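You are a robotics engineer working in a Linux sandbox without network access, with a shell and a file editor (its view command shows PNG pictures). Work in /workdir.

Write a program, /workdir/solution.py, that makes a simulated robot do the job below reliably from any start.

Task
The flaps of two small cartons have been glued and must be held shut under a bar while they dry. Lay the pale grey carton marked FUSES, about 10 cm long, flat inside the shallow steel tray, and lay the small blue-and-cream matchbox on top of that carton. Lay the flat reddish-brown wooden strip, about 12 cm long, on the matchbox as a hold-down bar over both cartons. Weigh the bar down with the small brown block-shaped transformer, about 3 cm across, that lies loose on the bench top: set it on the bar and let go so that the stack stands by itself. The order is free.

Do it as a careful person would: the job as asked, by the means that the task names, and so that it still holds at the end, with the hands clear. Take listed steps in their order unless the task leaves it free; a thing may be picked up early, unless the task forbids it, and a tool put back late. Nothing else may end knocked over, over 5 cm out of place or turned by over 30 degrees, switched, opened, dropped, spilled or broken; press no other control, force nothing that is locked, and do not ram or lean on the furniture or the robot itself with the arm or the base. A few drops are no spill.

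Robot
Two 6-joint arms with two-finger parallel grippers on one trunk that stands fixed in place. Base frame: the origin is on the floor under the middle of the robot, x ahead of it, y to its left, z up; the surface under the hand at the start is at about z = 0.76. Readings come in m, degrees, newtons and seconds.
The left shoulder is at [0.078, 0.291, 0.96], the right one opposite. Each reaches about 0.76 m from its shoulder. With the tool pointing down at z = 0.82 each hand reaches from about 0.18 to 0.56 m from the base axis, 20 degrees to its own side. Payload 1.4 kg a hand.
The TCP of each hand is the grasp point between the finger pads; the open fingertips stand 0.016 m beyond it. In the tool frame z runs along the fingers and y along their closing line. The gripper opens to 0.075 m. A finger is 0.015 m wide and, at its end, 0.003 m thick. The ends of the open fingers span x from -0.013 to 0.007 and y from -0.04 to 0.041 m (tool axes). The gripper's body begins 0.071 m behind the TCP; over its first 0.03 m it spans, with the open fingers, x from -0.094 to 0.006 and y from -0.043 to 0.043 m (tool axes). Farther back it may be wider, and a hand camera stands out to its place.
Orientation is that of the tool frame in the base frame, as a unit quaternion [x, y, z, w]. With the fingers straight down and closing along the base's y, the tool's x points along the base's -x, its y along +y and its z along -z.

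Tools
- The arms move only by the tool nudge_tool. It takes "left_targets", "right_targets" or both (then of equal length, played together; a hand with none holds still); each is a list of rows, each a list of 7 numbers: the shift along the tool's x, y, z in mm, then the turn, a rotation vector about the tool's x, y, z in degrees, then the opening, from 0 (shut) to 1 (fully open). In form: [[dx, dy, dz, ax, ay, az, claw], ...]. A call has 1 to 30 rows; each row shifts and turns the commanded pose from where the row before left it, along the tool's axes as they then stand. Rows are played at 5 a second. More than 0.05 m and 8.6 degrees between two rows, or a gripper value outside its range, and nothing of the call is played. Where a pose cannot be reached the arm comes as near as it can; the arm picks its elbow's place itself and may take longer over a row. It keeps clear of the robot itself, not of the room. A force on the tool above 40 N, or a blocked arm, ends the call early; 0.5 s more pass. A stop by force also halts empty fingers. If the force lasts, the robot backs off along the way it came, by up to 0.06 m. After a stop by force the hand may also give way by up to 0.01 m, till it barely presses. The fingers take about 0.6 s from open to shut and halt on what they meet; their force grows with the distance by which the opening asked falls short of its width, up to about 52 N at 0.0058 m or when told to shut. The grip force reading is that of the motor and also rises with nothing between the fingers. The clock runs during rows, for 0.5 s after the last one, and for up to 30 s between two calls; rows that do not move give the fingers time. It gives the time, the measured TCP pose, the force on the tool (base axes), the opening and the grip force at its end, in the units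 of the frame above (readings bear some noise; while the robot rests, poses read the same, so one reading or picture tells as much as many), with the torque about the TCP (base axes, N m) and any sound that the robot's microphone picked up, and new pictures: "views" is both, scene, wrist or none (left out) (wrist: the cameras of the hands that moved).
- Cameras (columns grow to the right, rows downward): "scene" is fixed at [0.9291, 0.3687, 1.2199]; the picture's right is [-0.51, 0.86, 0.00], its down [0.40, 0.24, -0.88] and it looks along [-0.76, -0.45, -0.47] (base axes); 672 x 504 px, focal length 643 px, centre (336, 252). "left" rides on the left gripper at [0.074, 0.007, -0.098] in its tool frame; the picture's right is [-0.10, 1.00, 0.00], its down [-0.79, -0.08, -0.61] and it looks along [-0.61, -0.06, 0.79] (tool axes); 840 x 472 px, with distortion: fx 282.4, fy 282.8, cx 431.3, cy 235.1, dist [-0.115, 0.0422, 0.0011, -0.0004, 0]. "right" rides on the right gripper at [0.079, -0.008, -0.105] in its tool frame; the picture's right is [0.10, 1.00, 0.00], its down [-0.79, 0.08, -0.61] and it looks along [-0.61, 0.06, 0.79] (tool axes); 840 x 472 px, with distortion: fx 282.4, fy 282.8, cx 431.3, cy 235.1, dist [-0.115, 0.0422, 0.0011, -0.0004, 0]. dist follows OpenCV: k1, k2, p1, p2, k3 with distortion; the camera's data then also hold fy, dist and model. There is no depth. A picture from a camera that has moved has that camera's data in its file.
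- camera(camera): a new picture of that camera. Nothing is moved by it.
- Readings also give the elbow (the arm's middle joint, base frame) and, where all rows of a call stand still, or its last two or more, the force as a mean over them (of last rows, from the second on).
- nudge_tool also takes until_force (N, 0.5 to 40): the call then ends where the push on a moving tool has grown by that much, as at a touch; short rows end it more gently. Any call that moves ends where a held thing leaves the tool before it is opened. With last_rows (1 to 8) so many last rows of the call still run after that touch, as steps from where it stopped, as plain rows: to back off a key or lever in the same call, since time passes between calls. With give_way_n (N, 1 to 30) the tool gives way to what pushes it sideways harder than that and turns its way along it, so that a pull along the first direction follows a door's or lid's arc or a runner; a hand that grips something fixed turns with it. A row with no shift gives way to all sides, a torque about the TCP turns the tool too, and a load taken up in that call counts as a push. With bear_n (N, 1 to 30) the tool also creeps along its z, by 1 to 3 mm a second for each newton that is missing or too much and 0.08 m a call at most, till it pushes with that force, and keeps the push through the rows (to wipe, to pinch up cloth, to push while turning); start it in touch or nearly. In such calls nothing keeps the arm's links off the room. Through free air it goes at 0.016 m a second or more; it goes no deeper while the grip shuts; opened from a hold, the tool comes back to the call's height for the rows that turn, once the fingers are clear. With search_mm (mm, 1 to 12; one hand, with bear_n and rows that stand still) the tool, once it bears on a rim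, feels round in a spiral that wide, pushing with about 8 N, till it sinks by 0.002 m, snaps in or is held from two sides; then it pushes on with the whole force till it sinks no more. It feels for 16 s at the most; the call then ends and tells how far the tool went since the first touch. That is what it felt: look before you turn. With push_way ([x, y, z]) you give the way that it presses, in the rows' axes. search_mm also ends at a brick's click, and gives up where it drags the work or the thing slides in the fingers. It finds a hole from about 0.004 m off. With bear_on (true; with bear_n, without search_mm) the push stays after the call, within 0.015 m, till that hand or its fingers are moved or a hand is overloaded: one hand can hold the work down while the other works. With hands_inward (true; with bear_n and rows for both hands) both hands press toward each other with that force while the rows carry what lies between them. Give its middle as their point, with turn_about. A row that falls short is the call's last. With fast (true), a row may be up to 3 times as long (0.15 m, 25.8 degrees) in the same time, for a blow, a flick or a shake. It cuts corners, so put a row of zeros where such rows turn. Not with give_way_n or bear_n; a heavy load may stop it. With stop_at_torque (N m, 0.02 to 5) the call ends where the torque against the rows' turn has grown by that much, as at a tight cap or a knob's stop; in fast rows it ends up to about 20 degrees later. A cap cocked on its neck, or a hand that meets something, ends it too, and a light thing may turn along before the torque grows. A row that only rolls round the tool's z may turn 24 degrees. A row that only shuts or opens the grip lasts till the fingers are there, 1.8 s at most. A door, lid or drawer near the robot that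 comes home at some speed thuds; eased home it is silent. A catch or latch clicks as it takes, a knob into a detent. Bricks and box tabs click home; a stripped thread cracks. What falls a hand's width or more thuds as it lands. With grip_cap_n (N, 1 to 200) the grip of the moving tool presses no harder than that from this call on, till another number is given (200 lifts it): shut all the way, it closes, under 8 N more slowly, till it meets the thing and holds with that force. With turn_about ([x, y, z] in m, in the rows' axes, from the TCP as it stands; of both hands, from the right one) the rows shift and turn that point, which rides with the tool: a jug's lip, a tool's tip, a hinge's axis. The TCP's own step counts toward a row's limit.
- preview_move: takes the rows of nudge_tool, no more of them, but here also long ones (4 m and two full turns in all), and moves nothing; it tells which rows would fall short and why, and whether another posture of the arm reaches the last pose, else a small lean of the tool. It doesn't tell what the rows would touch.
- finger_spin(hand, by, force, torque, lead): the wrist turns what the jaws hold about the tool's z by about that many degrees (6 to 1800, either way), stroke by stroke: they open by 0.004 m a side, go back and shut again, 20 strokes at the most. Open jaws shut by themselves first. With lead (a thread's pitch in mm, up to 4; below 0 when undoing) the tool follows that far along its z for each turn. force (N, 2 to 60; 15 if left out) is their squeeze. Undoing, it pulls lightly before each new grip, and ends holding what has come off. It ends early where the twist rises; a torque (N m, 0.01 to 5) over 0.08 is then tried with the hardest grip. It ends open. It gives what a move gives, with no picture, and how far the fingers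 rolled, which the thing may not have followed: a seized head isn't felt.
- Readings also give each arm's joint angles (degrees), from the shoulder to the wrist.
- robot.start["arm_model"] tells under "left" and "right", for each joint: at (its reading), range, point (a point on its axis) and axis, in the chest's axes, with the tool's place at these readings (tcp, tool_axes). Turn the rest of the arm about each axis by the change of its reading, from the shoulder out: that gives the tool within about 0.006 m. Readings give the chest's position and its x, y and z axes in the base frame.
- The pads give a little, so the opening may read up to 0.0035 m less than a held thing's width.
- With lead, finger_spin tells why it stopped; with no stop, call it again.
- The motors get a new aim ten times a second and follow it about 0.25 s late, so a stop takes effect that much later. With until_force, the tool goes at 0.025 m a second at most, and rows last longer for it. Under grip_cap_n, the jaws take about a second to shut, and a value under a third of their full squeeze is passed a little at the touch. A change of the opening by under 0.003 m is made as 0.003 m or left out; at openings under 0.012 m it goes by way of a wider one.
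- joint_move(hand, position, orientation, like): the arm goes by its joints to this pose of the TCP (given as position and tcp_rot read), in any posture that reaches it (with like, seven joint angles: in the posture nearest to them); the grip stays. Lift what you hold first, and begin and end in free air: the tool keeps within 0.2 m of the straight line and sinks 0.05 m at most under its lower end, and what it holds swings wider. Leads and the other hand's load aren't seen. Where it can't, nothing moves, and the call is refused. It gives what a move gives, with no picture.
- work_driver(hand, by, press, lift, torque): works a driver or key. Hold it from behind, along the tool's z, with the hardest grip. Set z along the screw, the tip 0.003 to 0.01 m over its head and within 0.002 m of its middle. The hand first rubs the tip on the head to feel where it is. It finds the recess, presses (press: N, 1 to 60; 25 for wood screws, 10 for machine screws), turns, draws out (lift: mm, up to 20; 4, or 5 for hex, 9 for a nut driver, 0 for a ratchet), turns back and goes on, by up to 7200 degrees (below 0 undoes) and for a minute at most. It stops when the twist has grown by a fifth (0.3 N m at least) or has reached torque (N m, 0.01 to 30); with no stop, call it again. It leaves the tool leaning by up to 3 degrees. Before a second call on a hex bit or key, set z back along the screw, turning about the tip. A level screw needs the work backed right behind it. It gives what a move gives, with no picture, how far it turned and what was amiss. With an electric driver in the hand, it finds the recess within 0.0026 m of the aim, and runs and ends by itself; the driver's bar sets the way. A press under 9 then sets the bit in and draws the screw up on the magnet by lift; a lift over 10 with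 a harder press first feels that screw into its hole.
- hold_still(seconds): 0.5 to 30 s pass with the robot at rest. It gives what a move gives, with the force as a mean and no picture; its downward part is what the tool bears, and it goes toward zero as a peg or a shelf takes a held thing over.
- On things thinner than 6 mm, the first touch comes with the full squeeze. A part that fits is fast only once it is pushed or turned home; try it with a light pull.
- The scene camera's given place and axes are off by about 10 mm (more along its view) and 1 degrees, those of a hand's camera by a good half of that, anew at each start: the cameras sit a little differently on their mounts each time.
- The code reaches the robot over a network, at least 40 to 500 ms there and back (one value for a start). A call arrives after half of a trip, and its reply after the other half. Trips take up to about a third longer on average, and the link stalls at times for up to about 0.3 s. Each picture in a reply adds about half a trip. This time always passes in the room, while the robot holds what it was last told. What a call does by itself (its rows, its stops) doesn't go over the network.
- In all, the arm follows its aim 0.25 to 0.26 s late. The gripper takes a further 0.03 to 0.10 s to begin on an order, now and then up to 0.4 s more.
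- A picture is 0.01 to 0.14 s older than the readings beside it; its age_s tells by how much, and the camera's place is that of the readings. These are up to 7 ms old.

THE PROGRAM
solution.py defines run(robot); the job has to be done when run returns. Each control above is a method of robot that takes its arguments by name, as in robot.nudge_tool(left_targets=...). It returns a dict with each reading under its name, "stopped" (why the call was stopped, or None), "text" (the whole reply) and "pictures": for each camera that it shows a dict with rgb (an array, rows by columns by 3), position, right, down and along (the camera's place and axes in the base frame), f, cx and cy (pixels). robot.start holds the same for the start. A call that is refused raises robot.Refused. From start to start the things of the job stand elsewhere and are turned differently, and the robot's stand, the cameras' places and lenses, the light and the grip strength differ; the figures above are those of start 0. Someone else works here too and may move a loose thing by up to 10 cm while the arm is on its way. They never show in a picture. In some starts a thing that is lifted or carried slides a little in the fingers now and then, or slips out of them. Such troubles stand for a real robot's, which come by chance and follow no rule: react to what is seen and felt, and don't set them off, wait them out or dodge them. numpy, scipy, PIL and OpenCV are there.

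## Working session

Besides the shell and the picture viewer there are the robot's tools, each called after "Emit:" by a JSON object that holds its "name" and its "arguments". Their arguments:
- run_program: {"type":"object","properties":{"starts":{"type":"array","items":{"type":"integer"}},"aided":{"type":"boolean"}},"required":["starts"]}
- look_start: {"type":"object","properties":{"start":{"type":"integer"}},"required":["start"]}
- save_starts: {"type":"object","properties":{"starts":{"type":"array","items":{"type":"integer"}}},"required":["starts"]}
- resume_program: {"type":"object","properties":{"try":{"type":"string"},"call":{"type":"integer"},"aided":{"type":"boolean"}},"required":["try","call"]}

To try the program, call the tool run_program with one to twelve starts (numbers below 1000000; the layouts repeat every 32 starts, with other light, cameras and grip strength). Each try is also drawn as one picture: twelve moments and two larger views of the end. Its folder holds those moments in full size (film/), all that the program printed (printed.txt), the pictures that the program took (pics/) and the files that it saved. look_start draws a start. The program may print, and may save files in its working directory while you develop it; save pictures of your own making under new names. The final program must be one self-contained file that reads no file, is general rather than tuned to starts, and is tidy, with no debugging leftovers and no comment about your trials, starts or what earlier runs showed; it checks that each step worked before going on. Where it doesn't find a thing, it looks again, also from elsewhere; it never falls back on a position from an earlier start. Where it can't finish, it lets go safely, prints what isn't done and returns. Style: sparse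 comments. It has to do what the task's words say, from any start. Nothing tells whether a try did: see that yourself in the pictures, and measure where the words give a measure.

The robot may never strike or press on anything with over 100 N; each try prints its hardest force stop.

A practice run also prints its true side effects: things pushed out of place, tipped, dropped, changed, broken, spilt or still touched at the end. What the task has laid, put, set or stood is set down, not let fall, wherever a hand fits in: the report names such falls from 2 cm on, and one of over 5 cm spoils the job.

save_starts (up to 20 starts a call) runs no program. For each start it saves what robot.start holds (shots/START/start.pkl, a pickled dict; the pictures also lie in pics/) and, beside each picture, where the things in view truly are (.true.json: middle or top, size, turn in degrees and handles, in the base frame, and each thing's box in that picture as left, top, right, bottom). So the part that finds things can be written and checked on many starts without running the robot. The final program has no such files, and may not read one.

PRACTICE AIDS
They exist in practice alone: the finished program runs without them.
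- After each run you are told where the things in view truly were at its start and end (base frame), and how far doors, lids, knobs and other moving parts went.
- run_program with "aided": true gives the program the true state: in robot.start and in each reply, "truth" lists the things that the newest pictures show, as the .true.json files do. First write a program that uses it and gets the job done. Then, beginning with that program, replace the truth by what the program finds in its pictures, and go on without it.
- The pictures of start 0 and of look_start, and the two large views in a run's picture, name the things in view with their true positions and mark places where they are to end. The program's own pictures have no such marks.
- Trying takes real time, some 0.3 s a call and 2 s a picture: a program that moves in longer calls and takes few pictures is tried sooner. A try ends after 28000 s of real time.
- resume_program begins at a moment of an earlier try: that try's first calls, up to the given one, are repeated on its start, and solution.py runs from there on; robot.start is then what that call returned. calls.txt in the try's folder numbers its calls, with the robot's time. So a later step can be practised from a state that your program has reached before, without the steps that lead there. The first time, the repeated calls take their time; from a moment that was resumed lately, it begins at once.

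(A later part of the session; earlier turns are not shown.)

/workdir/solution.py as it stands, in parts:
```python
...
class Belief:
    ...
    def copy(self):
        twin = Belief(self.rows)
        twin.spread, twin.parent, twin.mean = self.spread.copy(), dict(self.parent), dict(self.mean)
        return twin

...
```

View /workdir/out/b.png

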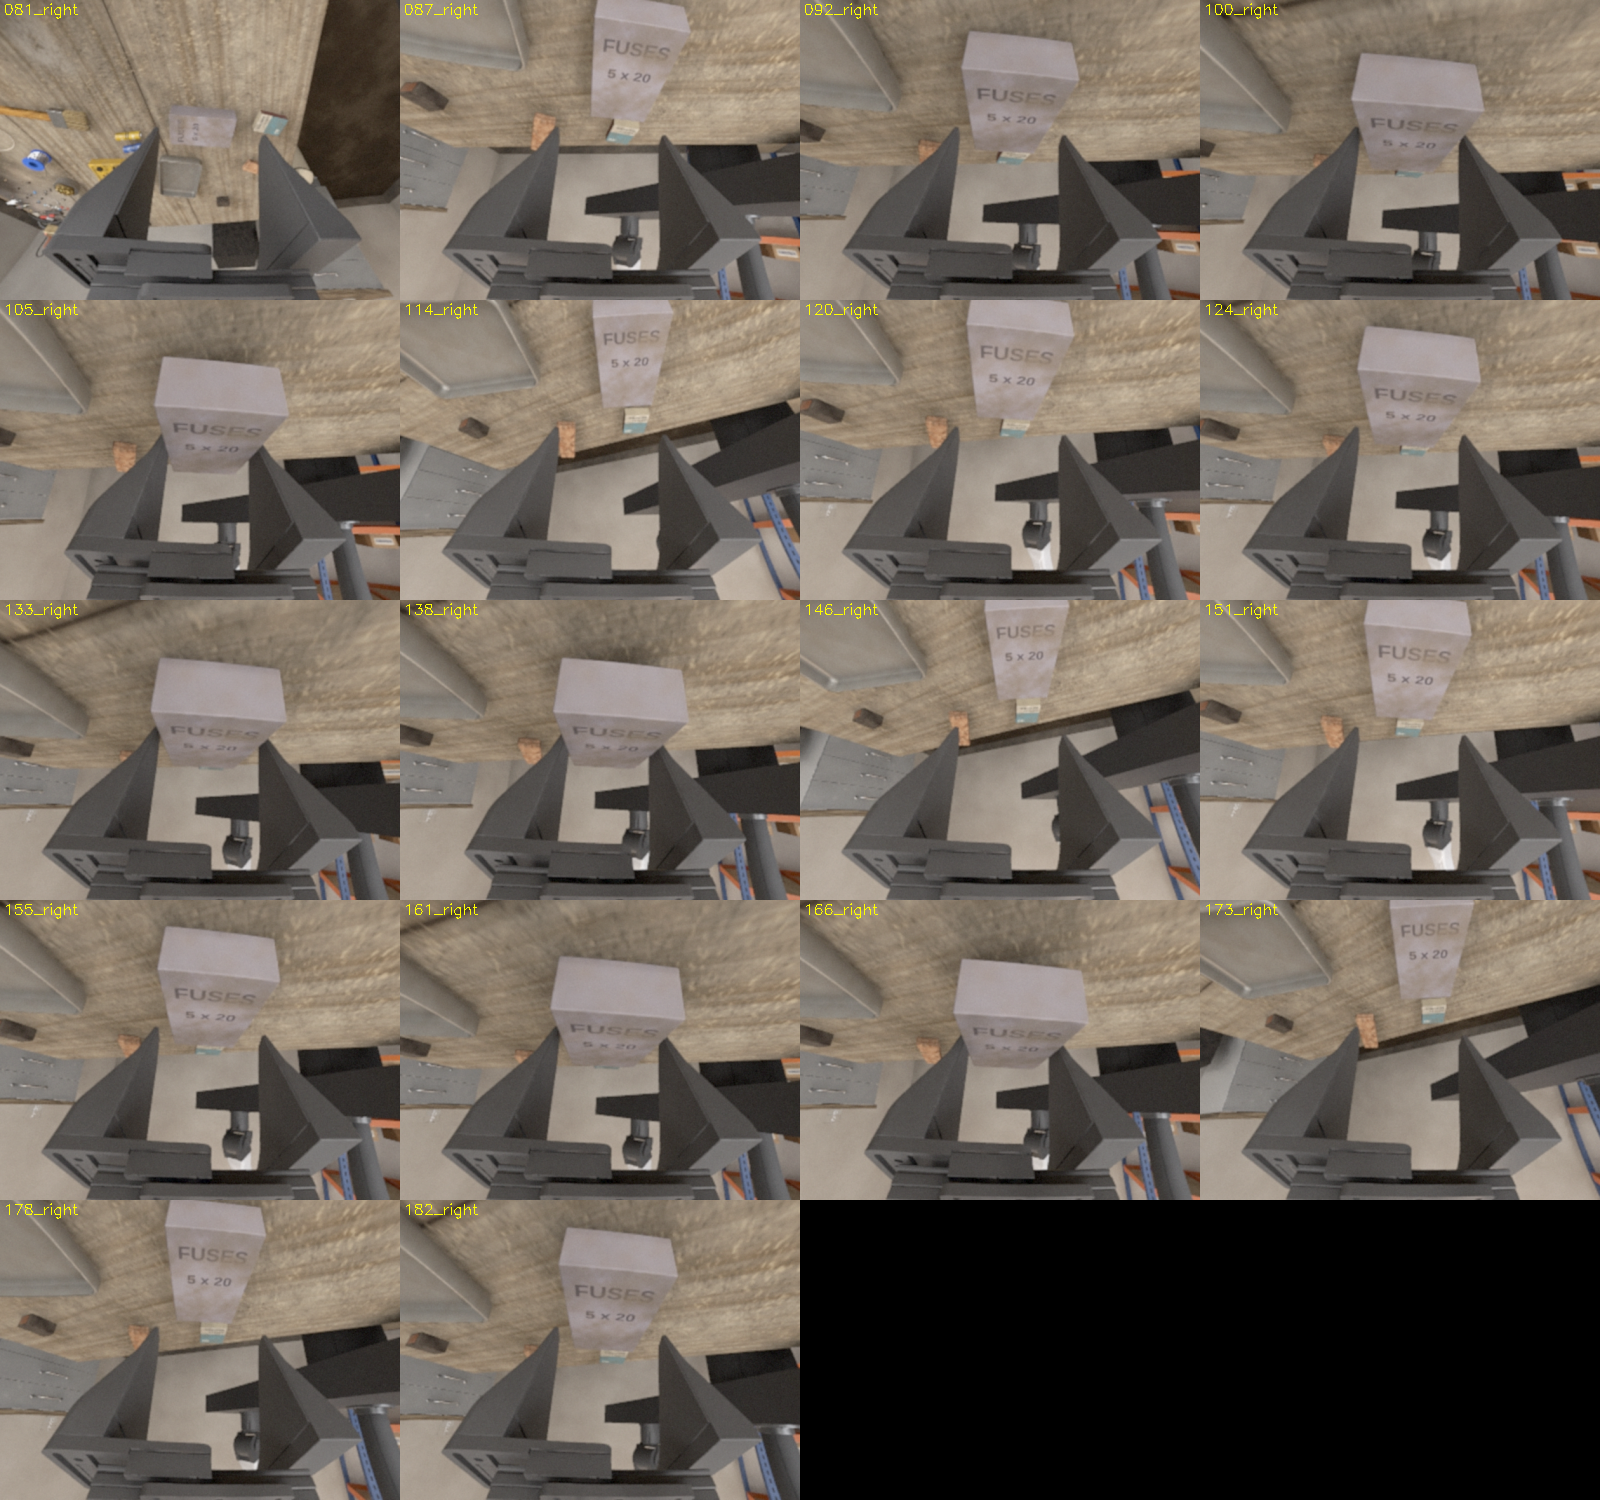

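View /workdir/out/a.png

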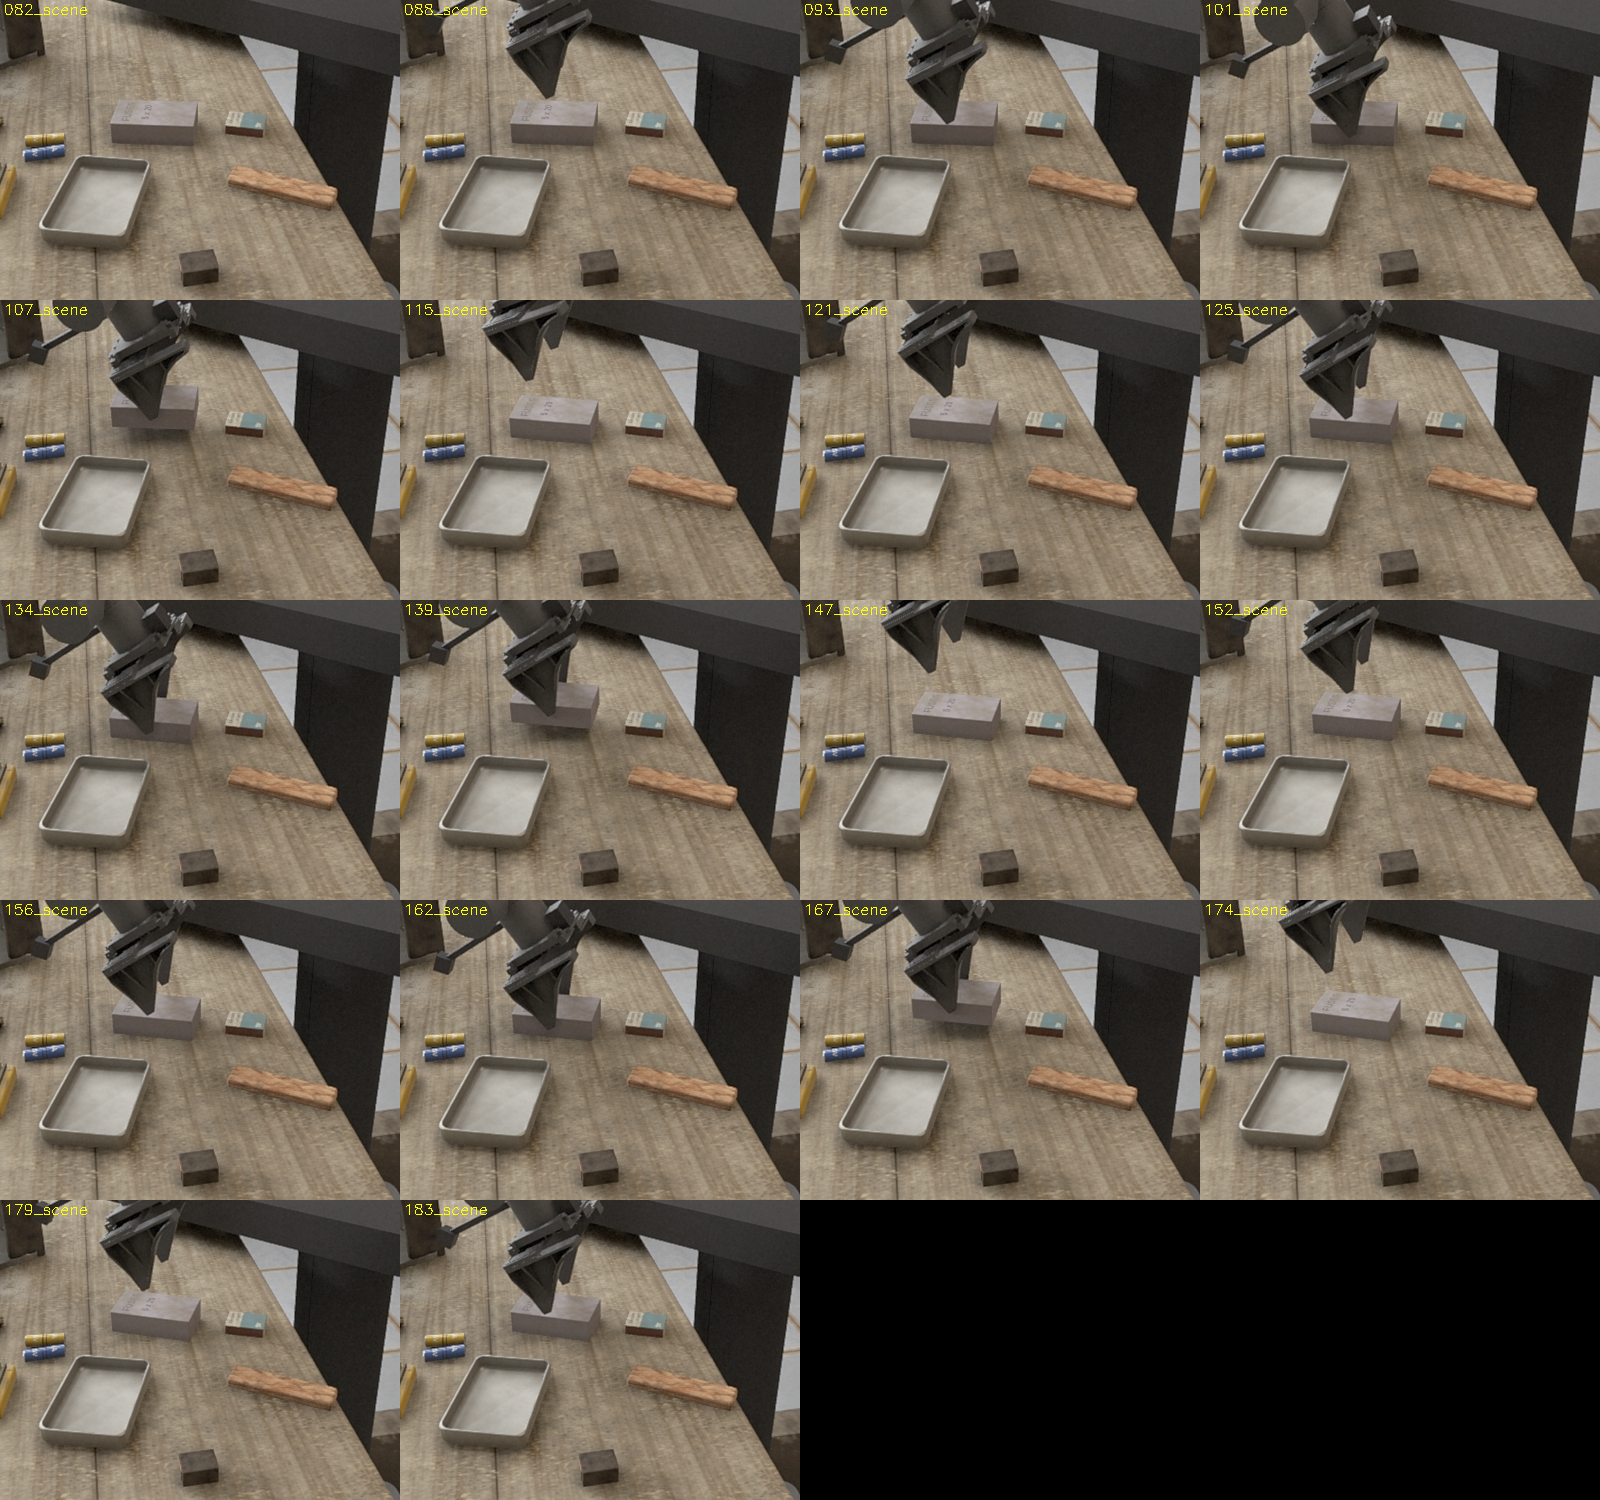

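Emit:
{"name": "run_program", "arguments": {"starts": [1024,1025,1026,1027,1028,1029,1030,1031,5054,20222,77777,314159]}}

```text
start 1024: the program ran to its end; ended at 458 s after 293 calls; force stops 0; side effects: none; picture: runs/032_start1024/film.png
truly, at the start (base frame, m): fuse box middle [0.325, -0.151, 0.775], turned 130.0 degrees; parts tray middle [0.483, 0.008, 0.77], turned -135.0 degrees; matchbox middle [0.221, -0.064, 0.767], turned 42.0 degrees; wooden offcut middle [0.445, 0.15, 0.766], turned -88.0 degrees; small transformer middle [0.559, 0.134, 0.769], turned 45.0 degrees; AA battery middle [0.486, -0.15, 0.767], turned 130.0 degrees; AA battery middle [0.507, -0.129, 0.767], turned 138.0 degrees; dusting brush middle [0.535, -0.3, 0.766], turned 115.0 degrees; sprung battery contact middle [0.614, -0.107, 0.785], slid to -0.0 (shut 0.0, open 0.004); black test button middle [0.601, -0.173, 0.78], slid to -0.0 (shut 0.0, open 0.001); battery checker middle [0.608, -0.141, 0.775], turned -143.0 degrees; anode lead middle [0.458, -0.486, 0.897]
truly, at the end (base frame, m): fuse box middle [0.483, 0.009, 0.779], turned 134.0 degrees; parts tray middle [0.483, 0.008, 0.77], turned -135.0 degrees; matchbox middle [0.484, 0.007, 0.801], turned 149.0 degrees; wooden offcut middle [0.481, 0.008, 0.814], turned 44.0 degrees; small transformer middle [0.481, 0.011, 0.829], turned 44.0 degrees
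truly, parts that move: sprung battery contact slides from 0 (shut) to 4 (open) mm: -0 at the start, -0 to -0 on the way, -0 at the end; black test button slides from 0 (shut) to 1 (open) mm: -0 at the start, -0 to -0 on the way, -0 at the end; tester switch turns from -10 (shut) to 10 (open) degrees: -10 at the start, -10 to -10 on the way, -10 at the end
Trying again: the right arm stopped: stopped in row 6 (right hand): the held thing left the tool; the commanded pose is now the measured one
Trying again: the left arm stopped: stopped in row 6 (left hand): the held thing left the tool; the commanded pose is now the measured one
Trying again: the left arm stopped: stopped in row 6 (left hand): the held thing left the tool; the commanded pose is now the measured one
Done: the carton, matchbox, strip and transformer stand stacked in the tray.

start 1025: the program ran to its end; ended at 364 s after 227 calls; force stops 0; side effects: none; picture: runs/032_start1025/film.png
truly, at the start (base frame, m): fuse box middle [0.417, -0.192, 0.775], turned 145.0 degrees; parts tray middle [0.572, -0.053, 0.77], turned -29.0 degrees; matchbox middle [0.313, -0.069, 0.767], turned -166.0 degrees; wooden offcut middle [0.397, -0.005, 0.766], turned 47.0 degrees; small transformer middle [0.629, 0.064, 0.769], turned 45.0 degrees; AA battery middle [0.556, -0.221, 0.767], turned 130.0 degrees; AA battery middle [0.577, -0.2, 0.767], turned 138.0 degrees; dusting brush middle [0.606, -0.371, 0.766], turned 115.0 degrees; black test button middle [0.671, -0.244, 0.78], slid to -0.0 (shut 0.0, open 0.001); battery checker middle [0.679, -0.212, 0.775], turned -143.0 degrees; sprung battery contact middle [0.684, -0.178, 0.785], slid to -0.0 (shut 0.0, open 0.004); anode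 lead middle [0.528, -0.557, 0.897]; opened television middle [0.493, -0.647, 0.926], turned 78.0 degrees; solder reel middle [0.75, -0.367, 0.773], turned 5.0 degrees; TV main board middle [0.572, -0.564, 0.807], turned 78.0 degrees
truly, at the end (base frame, m): fuse box middle [0.572, -0.051, 0.779], turned 61.0 degrees; parts tray middle [0.572, -0.053, 0.77], turned -29.0 degrees; matchbox middle [0.571, -0.049, 0.801], turned -119.0 degrees; wooden offcut middle [0.573, -0.049, 0.814], turned -30.0 degrees; small transformer middle [0.577, -0.051, 0.829], turned 60.0 degrees
truly, parts that move: black test button slides from 0 (shut) to 1 (open) mm: -0 at the start, -0 to -0 on the way, -0 at the end; sprung battery contact slides from 0 (shut) to 4 (open) mm: -0 at the start, -0 to -0 on the way, -0 at the end; tester switch turns from -10 (shut) to 10 (open) degrees: -10 at the start, -10 to -10 on the way, -10 at the end
Trying again: things have moved since the step was planned
Done: the carton, matchbox, strip and transformer stand stacked in the tray.

start 1026: the program ran to its end; ended at 342 s after 230 calls; force stops 0; side effects: none; picture: runs/032_start1026/film.png
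truly, at the start (base frame, m): fuse box middle [0.287, -0.076, 0.775], turned 49.0 degrees; parts tray middle [0.425, 0.064, 0.77], turned 26.0 degrees; matchbox middle [0.361, -0.036, 0.767], turned -147.0 degrees; wooden offcut middle [0.534, 0.187, 0.766], turned -42.0 degrees; small transformer middle [0.594, 0.099, 0.769], turned 45.0 degrees; AA battery middle [0.521, -0.186, 0.767], turned 130.0 degrees; AA battery middle [0.542, -0.164, 0.767], turned 138.0 degrees; sprung battery contact middle [0.649, -0.143, 0.785], slid to -0.0 (shut 0.0, open 0.004); dusting brush middle [0.57, -0.335, 0.766], turned 115.0 degrees; battery checker middle [0.643, -0.177, 0.775], turned -143.0 degrees
truly, at the end (base frame, m): fuse box middle [0.426, 0.066, 0.779], turned 116.0 degrees; parts tray middle [0.425, 0.065, 0.77], turned 26.0 degrees; matchbox middle [0.425, 0.068, 0.801], turned 116.0 degrees; wooden offcut middle [0.423, 0.069, 0.814], turned 26.0 degrees; small transformer middle [0.423, 0.071, 0.829], turned 115.0 degrees
truly, parts that move: sprung battery contact slides from 0 (shut) to 4 (open) mm: -0 at the start, -0 to -0 on the way, -0 at the end; black test button slides from 0 (shut) to 1 (open) mm: -0 at the start, -0 to -0 on the way, -0 at the end
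Trying again: the left arm stopped: stopped in row 4 (left hand): the held thing left the tool; the commanded pose is now the measured one
Done: the carton, matchbox, strip and transformer stand stacked in the tray.

start 1027: the program ran to its end; ended at 337 s after 211 calls; force stops 0; side effects: none; picture: runs/032_start1027/film.png
truly, at the start (base frame, m): fuse box middle [0.275, -0.211, 0.775], turned -102.0 degrees; parts tray middle [0.444, -0.017, 0.77], turned 99.0 degrees; matchbox middle [0.317, 0.031, 0.767], turned -143.0 degrees; wooden offcut middle [0.451, 0.164, 0.766], turned -44.0 degrees; small transformer middle [0.559, 0.134, 0.769], turned 45.0 degrees; AA battery middle [0.486, -0.15, 0.767], turned 130.0 degrees; AA battery middle [0.507, -0.129, 0.767], turned 138.0 degrees; dusting brush middle [0.535, -0.3, 0.766], turned 115.0 degrees; black test button middle [0.601, -0.173, 0.78], slid to -0.0 (shut 0.0, open 0.001); battery checker middle [0.608, -0.142, 0.775], turned -143.0 degrees; sprung battery contact middle [0.614, -0.107, 0.785], slid to -0.0 (shut 0.0, open 0.004); anode lead middle [0.458, -0.486, 0.897]; solder reel middle [0.679, -0.296, 0.773], turned 5.0 degrees; opened television middle [0.423, -0.576, 0.926], turned 78.0 degrees; yoke harness middle [0.446, -0.541, 0.867]; TV main board middle [0.501, -0.493, 0.807], turned 78.0 degrees
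truly, at the end (base frame, m): fuse box middle [0.444, -0.016, 0.779], turned -171.0 degrees; parts tray middle [0.444, -0.017, 0.77], turned 99.0 degrees; matchbox middle [0.443, -0.016, 0.801], turned -170.0 degrees; wooden offcut middle [0.444, -0.016, 0.814], turned -80.0 degrees; small transformer middle [0.444, -0.014, 0.829], turned 9.0 degrees
truly, parts that move: black test button slides from 0 (shut) to 1 (open) mm: -0 at the start, -0 to -0 on the way, -0 at the end; sprung battery contact slides from 0 (shut) to 4 (open) mm: -0 at the start, -0 to -0 on the way, -0 at the end; tester switch turns from -10 (shut) to 10 (open) degrees: -10 at the start, -10 to -10 on the way, -10 at the end
Done: the carton, matchbox, strip and transformer stand stacked in the tray.

start 1028: the program ran to its end; ended at 362 s after 216 calls; force stops 0; side effects: none; picture: runs/032_start1028/film.png
truly, at the start (base frame, m): fuse box middle [0.283, -0.149, 0.775], turned 157.0 degrees; parts tray middle [0.522, -0.017, 0.77], turned 16.0 degrees; matchbox middle [0.249, -0.042, 0.767], turned 55.0 degrees; wooden offcut middle [0.399, 0.056, 0.766], turned -109.0 degrees; small transformer middle [0.594, 0.099, 0.769], turned 45.0 degrees; AA battery middle [0.521, -0.186, 0.767], turned 130.0 degrees; AA battery middle [0.542, -0.164, 0.767], turned 138.0 degrees; dusting brush middle [0.57, -0.335, 0.766], turned 115.0 degrees; battery checker middle [0.643, -0.177, 0.775], turned -143.0 degrees
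truly, at the end (base frame, m): fuse box middle [0.522, -0.016, 0.779], turned 107.0 degrees; parts tray middle [0.522, -0.017, 0.77], turned 16.0 degrees; matchbox middle [0.521, -0.017, 0.801], turned -74.0 degrees; wooden offcut middle [0.52, -0.018, 0.814], turned -163.0 degrees; small transformer middle [0.519, -0.017, 0.829], turned 77.0 degrees
truly, parts that move: black test button slides from 0 (shut) to 1 (open) mm: -0 at the start, -0 to -0 on the way, -0 at the end; sprung battery contact slides from 0 (shut) to 4 (open) mm: -0 at the start, -0 to -0 on the way, -0 at the end; tester switch turns from -10 (shut) to 10 (open) degrees: -10 at the start, -10 to -10 on the way, -10 at the end
Done: the carton, matchbox, strip and transformer stand stacked in the tray.

start 1029: the program ran to its end; ended at 504 s after 276 calls; force stops 0; side effects: none; picture: runs/032_start1029/film.png
truly, at the start (base frame, m): fuse box middle [0.258, -0.132, 0.775], turned 79.0 degrees; parts tray middle [0.398, -0.074, 0.77], turned 52.0 degrees; matchbox middle [0.278, -0.015, 0.767], turned 40.0 degrees; wooden offcut middle [0.46, 0.076, 0.766], turned -166.0 degrees; small transformer middle [0.559, 0.064, 0.769], turned 45.0 degrees; AA battery middle [0.486, -0.221, 0.767], turned 130.0 degrees; AA battery middle [0.507, -0.2, 0.767], turned 138.0 degrees; sprung battery contact middle [0.614, -0.178, 0.785], slid to -0.0 (shut 0.0, open 0.004); black test button middle [0.601, -0.244, 0.78], slid to -0.0 (shut 0.0, open 0.001); dusting brush middle [0.535, -0.371, 0.766], turned 115.0 degrees; battery checker middle [0.608, -0.212, 0.775], turned -143.0 degrees; anode lead middle [0.458, -0.557, 0.897]; solder reel middle [0.679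, -0.367, 0.773], turned 5.0 degrees; brass wool tip cleaner middle [0.746, -0.301, 0.773], turned 45.0 degrees
truly, at the end (base frame, m): fuse box middle [0.397, -0.074, 0.779], turned 143.0 degrees; parts tray middle [0.398, -0.074, 0.77], turned 52.0 degrees; matchbox middle [0.396, -0.073, 0.801], turned 143.0 degrees; wooden offcut middle [0.396, -0.074, 0.814], turned -127.0 degrees; small transformer middle [0.397, -0.071, 0.829], turned 53.0 degrees
truly, parts that move: sprung battery contact slides from 0 (shut) to 4 (open) mm: -0 at the start, -0 to -0 on the way, -0 at the end; black test button slides from 0 (shut) to 1 (open) mm: -0 at the start, -0 to -0 on the way, -0 at the end; tester switch turns from -10 (shut) to 10 (open) degrees: -10 at the start, -10 to -10 on the way, -10 at the end
Trying again: the left arm stopped: stopped in row 7 (left hand): the held thing left the tool; the commanded pose is now the measured one
Trying again: the left arm stopped: stopped in row 1 (left hand): the held thing left the tool; the commanded pose is now the measured one
Done: the carton, matchbox, strip and transformer stand stacked in the tray.

start 1030: the program ran to its end; ended at 317 s after 216 calls; force stops 0; side effects: none; picture: runs/032_start1030/film.png
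truly, at the start (base frame, m): fuse box middle [0.281, -0.069, 0.775], turned 57.0 degrees; parts tray middle [0.489, 0.054, 0.77], turned -48.0 degrees; matchbox middle [0.39, -0.004, 0.767], turned 84.0 degrees; wooden offcut middle [0.487, 0.168, 0.766], turned -42.0 degrees; small transformer middle [0.594, 0.099, 0.769], turned 45.0 degrees; AA battery middle [0.521, -0.186, 0.767], turned 130.0 degrees; AA battery middle [0.542, -0.164, 0.767], turned 138.0 degrees; dusting brush middle [0.57, -0.335, 0.766], turned 115.0 degrees; battery checker middle [0.643, -0.177, 0.775], turned -143.0 degrees
truly, at the end (base frame, m): fuse box middle [0.491, 0.054, 0.779], turned 42.0 degrees; parts tray middle [0.49, 0.054, 0.77], turned -48.0 degrees; matchbox middle [0.492, 0.055, 0.801], turned 42.0 degrees; wooden offcut middle [0.493, 0.055, 0.814], turned -48.0 degrees; small transformer middle [0.493, 0.056, 0.829], turned 42.0 degrees
Trying again: things have moved since the step was planned
Done: the carton, matchbox, strip and transformer stand stacked in the tray.

start 1031: the program ran to its end; ended at 394 s after 254 calls; force stops 0; side effects: none; picture: runs/032_start1031/film.png
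truly, at the start (base frame, m): fuse box middle [0.388, -0.162, 0.775], turned -22.0 degrees; parts tray middle [0.464, -0.038, 0.77], turned 118.0 degrees; matchbox middle [0.345, 0.034, 0.767], turned 106.0 degrees; wooden offcut middle [0.497, 0.142, 0.766], turned -37.0 degrees; small transformer middle [0.594, 0.099, 0.769], turned 45.0 degrees; AA battery middle [0.521, -0.186, 0.767], turned 130.0 degrees; AA battery middle [0.542, -0.164, 0.767], turned 138.0 degrees; sprung battery contact middle [0.649, -0.143, 0.785], slid to -0.0 (shut 0.0, open 0.004); dusting brush middle [0.57, -0.335, 0.766], turned 115.0 degrees
truly, at the end (base frame, m): fuse box middle [0.461, -0.036, 0.779], turned -152.0 degrees; parts tray middle [0.464, -0.038, 0.77], turned 118.0 degrees; matchbox middle [0.461, -0.037, 0.801], turned 28.0 degrees; wooden offcut middle [0.462, -0.037, 0.814], turned -62.0 degrees; small transformer middle [0.463, -0.037, 0.829], turned 28.0 degrees
truly, parts that move: sprung battery contact slides from 0 (shut) to 4 (open) mm: -0 at the start, -0 to -0 on the way, -0 at the end; black test button slides from 0 (shut) to 1 (open) mm: -0 at the start, -0 to -0 on the way, -0 at the end; tester switch turns from -10 (shut) to 10 (open) degrees: -10 at the start, -10 to -10 on the way, -10 at the end
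Trying again: things have moved since the step was planned
Trying again: the right arm stopped: stopped in row 5 (right hand): the held thing left the tool; the commanded pose is now the measured one
Done: the carton, matchbox, strip and transformer stand stacked in the tray.

start 5054: the program ran to its end; ended at 378 s after 243 calls; force stops 0; side effects: none; picture: runs/032_start5054/film.png
truly, at the start (base frame, m): fuse box middle [0.417, -0.137, 0.775], turned -133.0 degrees; parts tray middle [0.519, -0.037, 0.77], turned -44.0 degrees; matchbox middle [0.302, 0.008, 0.767], turned 155.0 degrees; wooden offcut middle [0.441, 0.031, 0.766], turned -142.0 degrees; small transformer middle [0.594, 0.099, 0.769], turned 45.0 degrees; AA battery middle [0.521, -0.186, 0.767], turned 130.0 degrees; AA battery middle [0.542, -0.164, 0.767], turned 138.0 degrees; dusting brush middle [0.57, -0.335, 0.766], turned 115.0 degrees; black test button middle [0.636, -0.209, 0.78], slid to -0.0 (shut 0.0, open 0.001); sprung battery contact middle [0.649, -0.143, 0.785], slid to -0.0 (shut 0.0, open 0.004); battery checker middle [0.643, -0.177, 0.775], turned -143.0 degrees; anode lead middle [0.493, -0.522, 0.897]; solder reel middle [0.714, -0.331, 0.773], turned 5.0 degrees; opened television middle [0.458, -0.611, 0.926], turned 78.0 degrees; yoke harness middle [0.482, -0.577, 0.867]
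truly, at the end (base frame, m): fuse box middle [0.518, -0.037, 0.779], turned 46.0 degrees; parts tray middle [0.519, -0.037, 0.77], turned -44.0 degrees; matchbox middle [0.518, -0.038, 0.801], turned 45.0 degrees; wooden offcut middle [0.52, -0.036, 0.814], turned 135.0 degrees; small transformer middle [0.52, -0.035, 0.829], turned 45.0 degrees
truly, parts that move: black test button slides from 0 (shut) to 1 (open) mm: -0 at the start, -0 to -0 on the way, -0 at the end; sprung battery contact slides from 0 (shut) to 4 (open) mm: -0 at the start, -0 to -0 on the way, -0 at the end; tester switch turns from -10 (shut) to 10 (open) degrees: -10 at the start, -10 to -10 on the way, -10 at the end
Trying again: things have moved since the step was planned
Trying again: the left arm stopped: stopped in row 6 (left hand): the held thing left the tool; the commanded pose is now the measured one
Done: the carton, matchbox, strip and transformer stand stacked in the tray.

start 20222: the program ran to its end; ended at 357 s after 226 calls; force stops 0; side effects: none; picture: runs/032_start20222/film.png
truly, at the start (base frame, m): fuse box middle [0.417, -0.137, 0.775], turned -133.0 degrees; parts tray middle [0.519, -0.037, 0.77], turned -44.0 degrees; matchbox middle [0.302, 0.008, 0.767], turned 155.0 degrees; wooden offcut middle [0.441, 0.031, 0.766], turned -142.0 degrees; small transformer middle [0.594, 0.099, 0.769], turned 45.0 degrees; AA battery middle [0.521, -0.186, 0.767], turned 130.0 degrees; AA battery middle [0.542, -0.164, 0.767], turned 138.0 degrees; dusting brush middle [0.57, -0.335, 0.766], turned 115.0 degrees; battery checker middle [0.643, -0.177, 0.775], turned -143.0 degrees; anode lead middle [0.493, -0.522, 0.897];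 opened television middle [0.458, -0.611, 0.926], turned 78.0 degrees
truly, at the end (base frame, m): fuse box middle [0.518, -0.035, 0.779], turned 45.0 degrees; parts tray middle [0.519, -0.037, 0.77], turned -44.0 degrees; matchbox middle [0.518, -0.033, 0.801], turned -135.0 degrees; wooden offcut middle [0.517, -0.031, 0.814], turned 135.0 degrees; small transformer middle [0.515, -0.029, 0.829], turned 45.0 degrees
truly, parts that move: black test button slides from 0 (shut) to 1 (open) mm: -0 at the start, -0 to -0 on the way, -0 at the end; sprung battery contact slides from 0 (shut) to 4 (open) mm: -0 at the start, -0 to -0 on the way, -0 at the end; tester switch turns from -10 (shut) to 10 (open) degrees: -10 at the start, -10 to -10 on the way, -10 at the end
Trying again: things have moved since the step was planned
Done: the carton, matchbox, strip and transformer stand stacked in the tray.

start 77777: the program ran to its end; ended at 336 s after 212 calls; force stops 0; side effects: none; picture: runs/032_start77777/film.png
truly, at the start (base frame, m): fuse box middle [0.226, -0.155, 0.775], turned -66.0 degrees; parts tray middle [0.42, -0.026, 0.77], turned -128.0 degrees; matchbox middle [0.267, -0.038, 0.767], turned 74.0 degrees; wooden offcut middle [0.385, 0.119, 0.766], turned -168.0 degrees; small transformer middle [0.559, 0.134, 0.769], turned 45.0 degrees; AA battery middle [0.486, -0.15, 0.767], turned 130.0 degrees; AA battery middle [0.507, -0.129, 0.767], turned 138.0 degrees; dusting brush middle [0.535, -0.3, 0.766], turned 115.0 degrees; black test button middle [0.601, -0.173, 0.78], slid to -0.0 (shut 0.0, open 0.001); sprung battery contact middle [0.614, -0.107, 0.785], slid to -0.0 (shut 0.0, open 0.004); battery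 checker middle [0.608, -0.142, 0.775], turned -143.0 degrees; anode lead middle [0.458, -0.486, 0.897]; opened television middle [0.423, -0.576, 0.926], turned 78.0 degrees
truly, at the end (base frame, m): fuse box middle [0.42, -0.025, 0.779], turned -39.0 degrees; parts tray middle [0.42, -0.026, 0.77], turned -128.0 degrees; matchbox middle [0.421, -0.025, 0.801], turned 142.0 degrees; wooden offcut middle [0.42, -0.024, 0.814], turned -129.0 degrees; small transformer middle [0.42, -0.027, 0.829], turned -113.0 degrees
truly, parts that move: black test button slides from 0 (shut) to 1 (open) mm: -0 at the start, -0 to -0 on the way, -0 at the end; sprung battery contact slides from 0 (shut) to 4 (open) mm: -0 at the start, -0 to -0 on the way, -0 at the end; tester switch turns from -10 (shut) to 10 (open) degrees: -10 at the start, -10 to -10 on the way, -10 at the end
Done: the carton, matchbox, strip and transformer stand stacked in the tray.

start 314159: the program ran to its end; ended at 369 s after 205 calls; force stops 0; side effects: none; picture: runs/032_start314159/film.png
truly, at the start (base frame, m): fuse box middle [0.37, -0.114, 0.775], turned 174.0 degrees; parts tray middle [0.508, 0.042, 0.77], turned 146.0 degrees; matchbox middle [0.349, 0.011, 0.767], turned -34.0 degrees; wooden offcut middle [0.395, 0.131, 0.766], turned 93.0 degrees; small transformer middle [0.559, 0.134, 0.769], turned 45.0 degrees; AA battery middle [0.486, -0.15, 0.767], turned 130.0 degrees; AA battery middle [0.507, -0.129, 0.767], turned 138.0 degrees; dusting brush middle [0.535, -0.3, 0.766], turned 115.0 degrees; black test button middle [0.601, -0.173, 0.78], slid to -0.0 (shut 0.0, open 0.001); sprung battery contact middle [0.614, -0.107, 0.785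], slid to -0.0 (shut 0.0, open 0.004); battery checker middle [0.608, -0.142, 0.775], turned -143.0 degrees; anode lead middle [0.458, -0.486, 0.897]; opened television middle [0.423, -0.576, 0.926], turned 78.0 degrees; solder reel middle [0.679, -0.296, 0.773], turned 5.0 degrees
truly, at the end (base frame, m): fuse box middle [0.51, 0.043, 0.779], turned -123.0 degrees; parts tray middle [0.509, 0.042, 0.77], turned 146.0 degrees; matchbox middle [0.509, 0.045, 0.801], turned 57.0 degrees; wooden offcut middle [0.509, 0.046, 0.814], turned 146.0 degrees; small transformer middle [0.51, 0.046, 0.829], turned 55.0 degrees
truly, parts that move: black test button slides from 0 (shut) to 1 (open) mm: -0 at the start, -0 to -0 on the way, -0 at the end; sprung battery contact slides from 0 (shut) to 4 (open) mm: -0 at the start, -0 to -0 on the way, -0 at the end; tester switch turns from -10 (shut) to 10 (open) degrees: -10 at the start, -10 to -10 on the way, -10 at the end
Done: the carton, matchbox, strip and transformer stand stacked in the tray.
```

```bash
cd /workdir; cmp solution.py out/final_v2.py && echo "solution.py is the tested version"
echo "slips: $(cat runs/03[012]_*/printed.txt | grep -c -e 'left the tool' -e 'slipped out') in $(grep -l -e 'left the tool' -e 'slipped out' runs/03[012]_*/printed.txt | wc -l) tries of $(ls -d runs/03[012]_* | wc -l)"
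cat runs/03[012]_*/printed.txt | sed 's/row [0-9]*/row N/; s/the \(left\|right\) arm/the arm/; s/(\(left\|right\) hand)//' | sort | uniq -c
ls runs/032_start1024/film | tr '\n' ' '
python - <<'EOF'
import glob, json, cv2, numpy as np
ims=[]
for r in sorted(glob.glob('/workdir/runs/032_*')):
    f=sorted(glob.glob(r+'/pics/*_scene.png'))[-1]
    im=cv2.imread(f); im=(255*(im/255.)**.75).astype(np.uint8)
    im=im[170:500,116:556].copy(); cv2.putText(im,r.split('_')[-1],(4,16),0,.55,(0,255,255),1); ims.append(im)
cv2.imwrite('/workdir/out/ends.png',np.vstack([np.hstack(ims[i:i+4]) for i in range(0,12,4)]))
EOF
```

```text
solution.py is the tested version
slips: 19 in 12 tries of 36
     36 Done: the carton, matchbox, strip and transformer stand stacked in the tray.
     19 Trying again: the arm stopped: stopped in row N : the held thing left the tool; the commanded pose is now the measured one
     12 Trying again: things have moved since the step was planned
00_0s.png 01_52s.png 02_86s.png 03_132s.png 04_183s.png 05_246s.png 06_283s.png 07_333s.png 08_363s.png 09_415s.png 10_437s.png 11_458s.png 
```

View /workdir/out/ends.png

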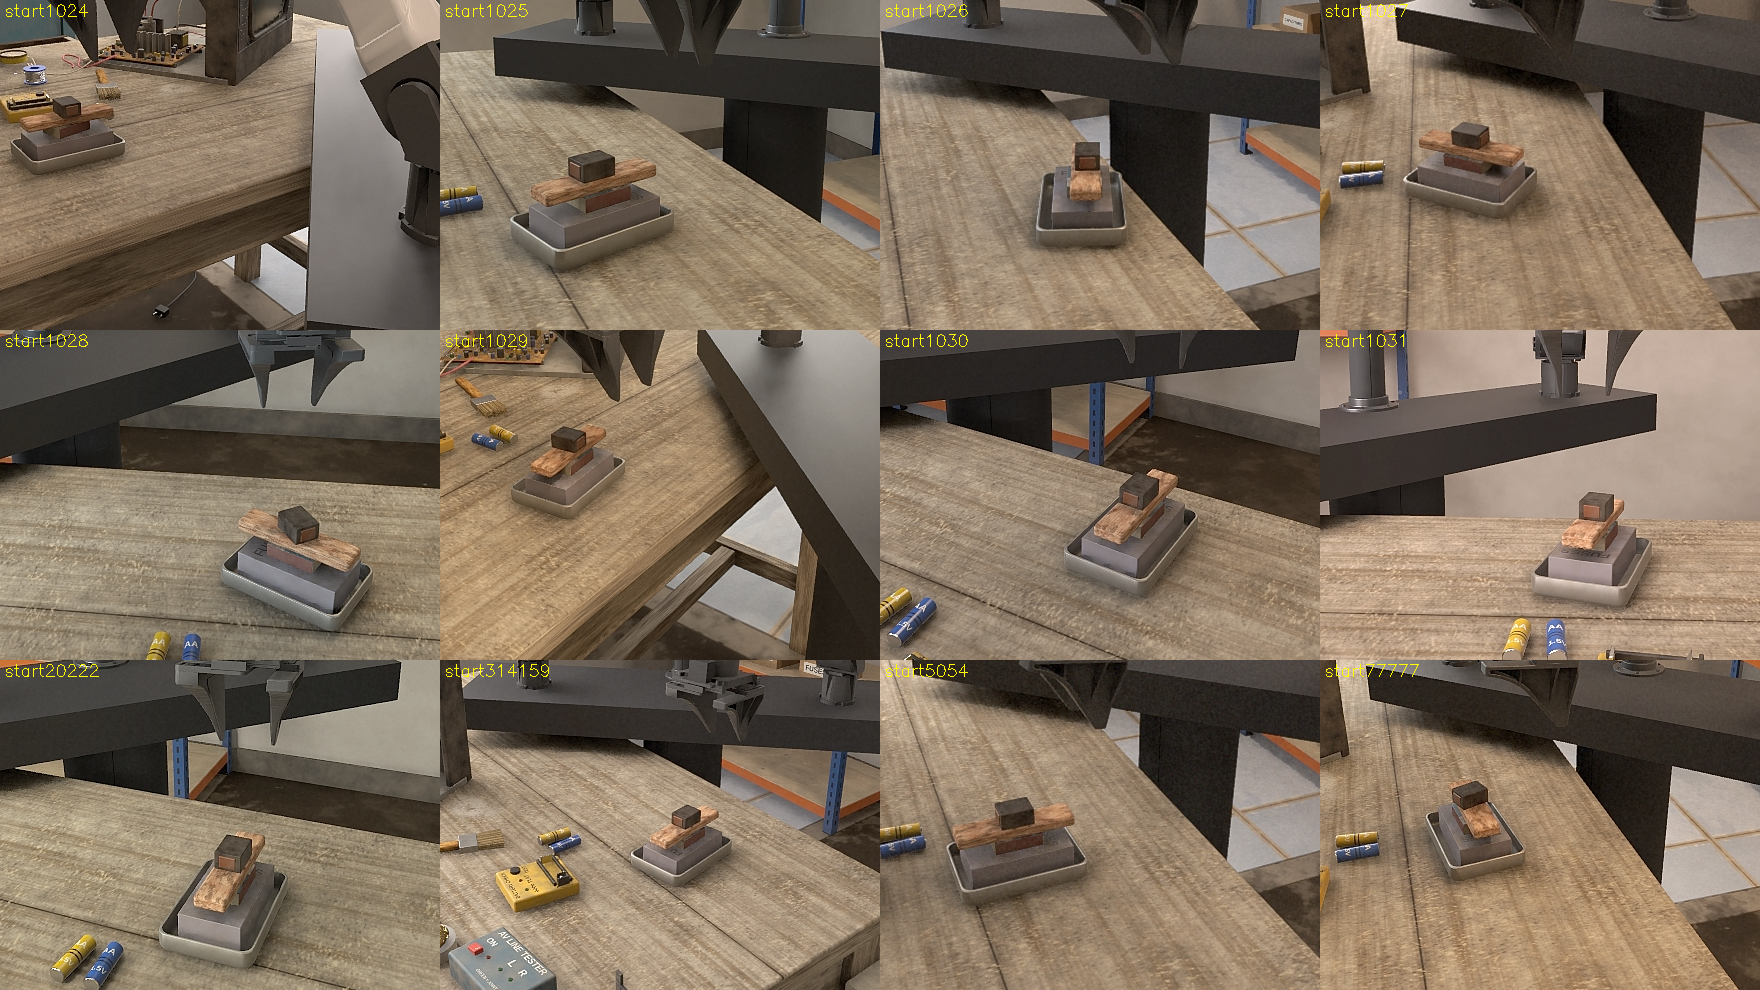

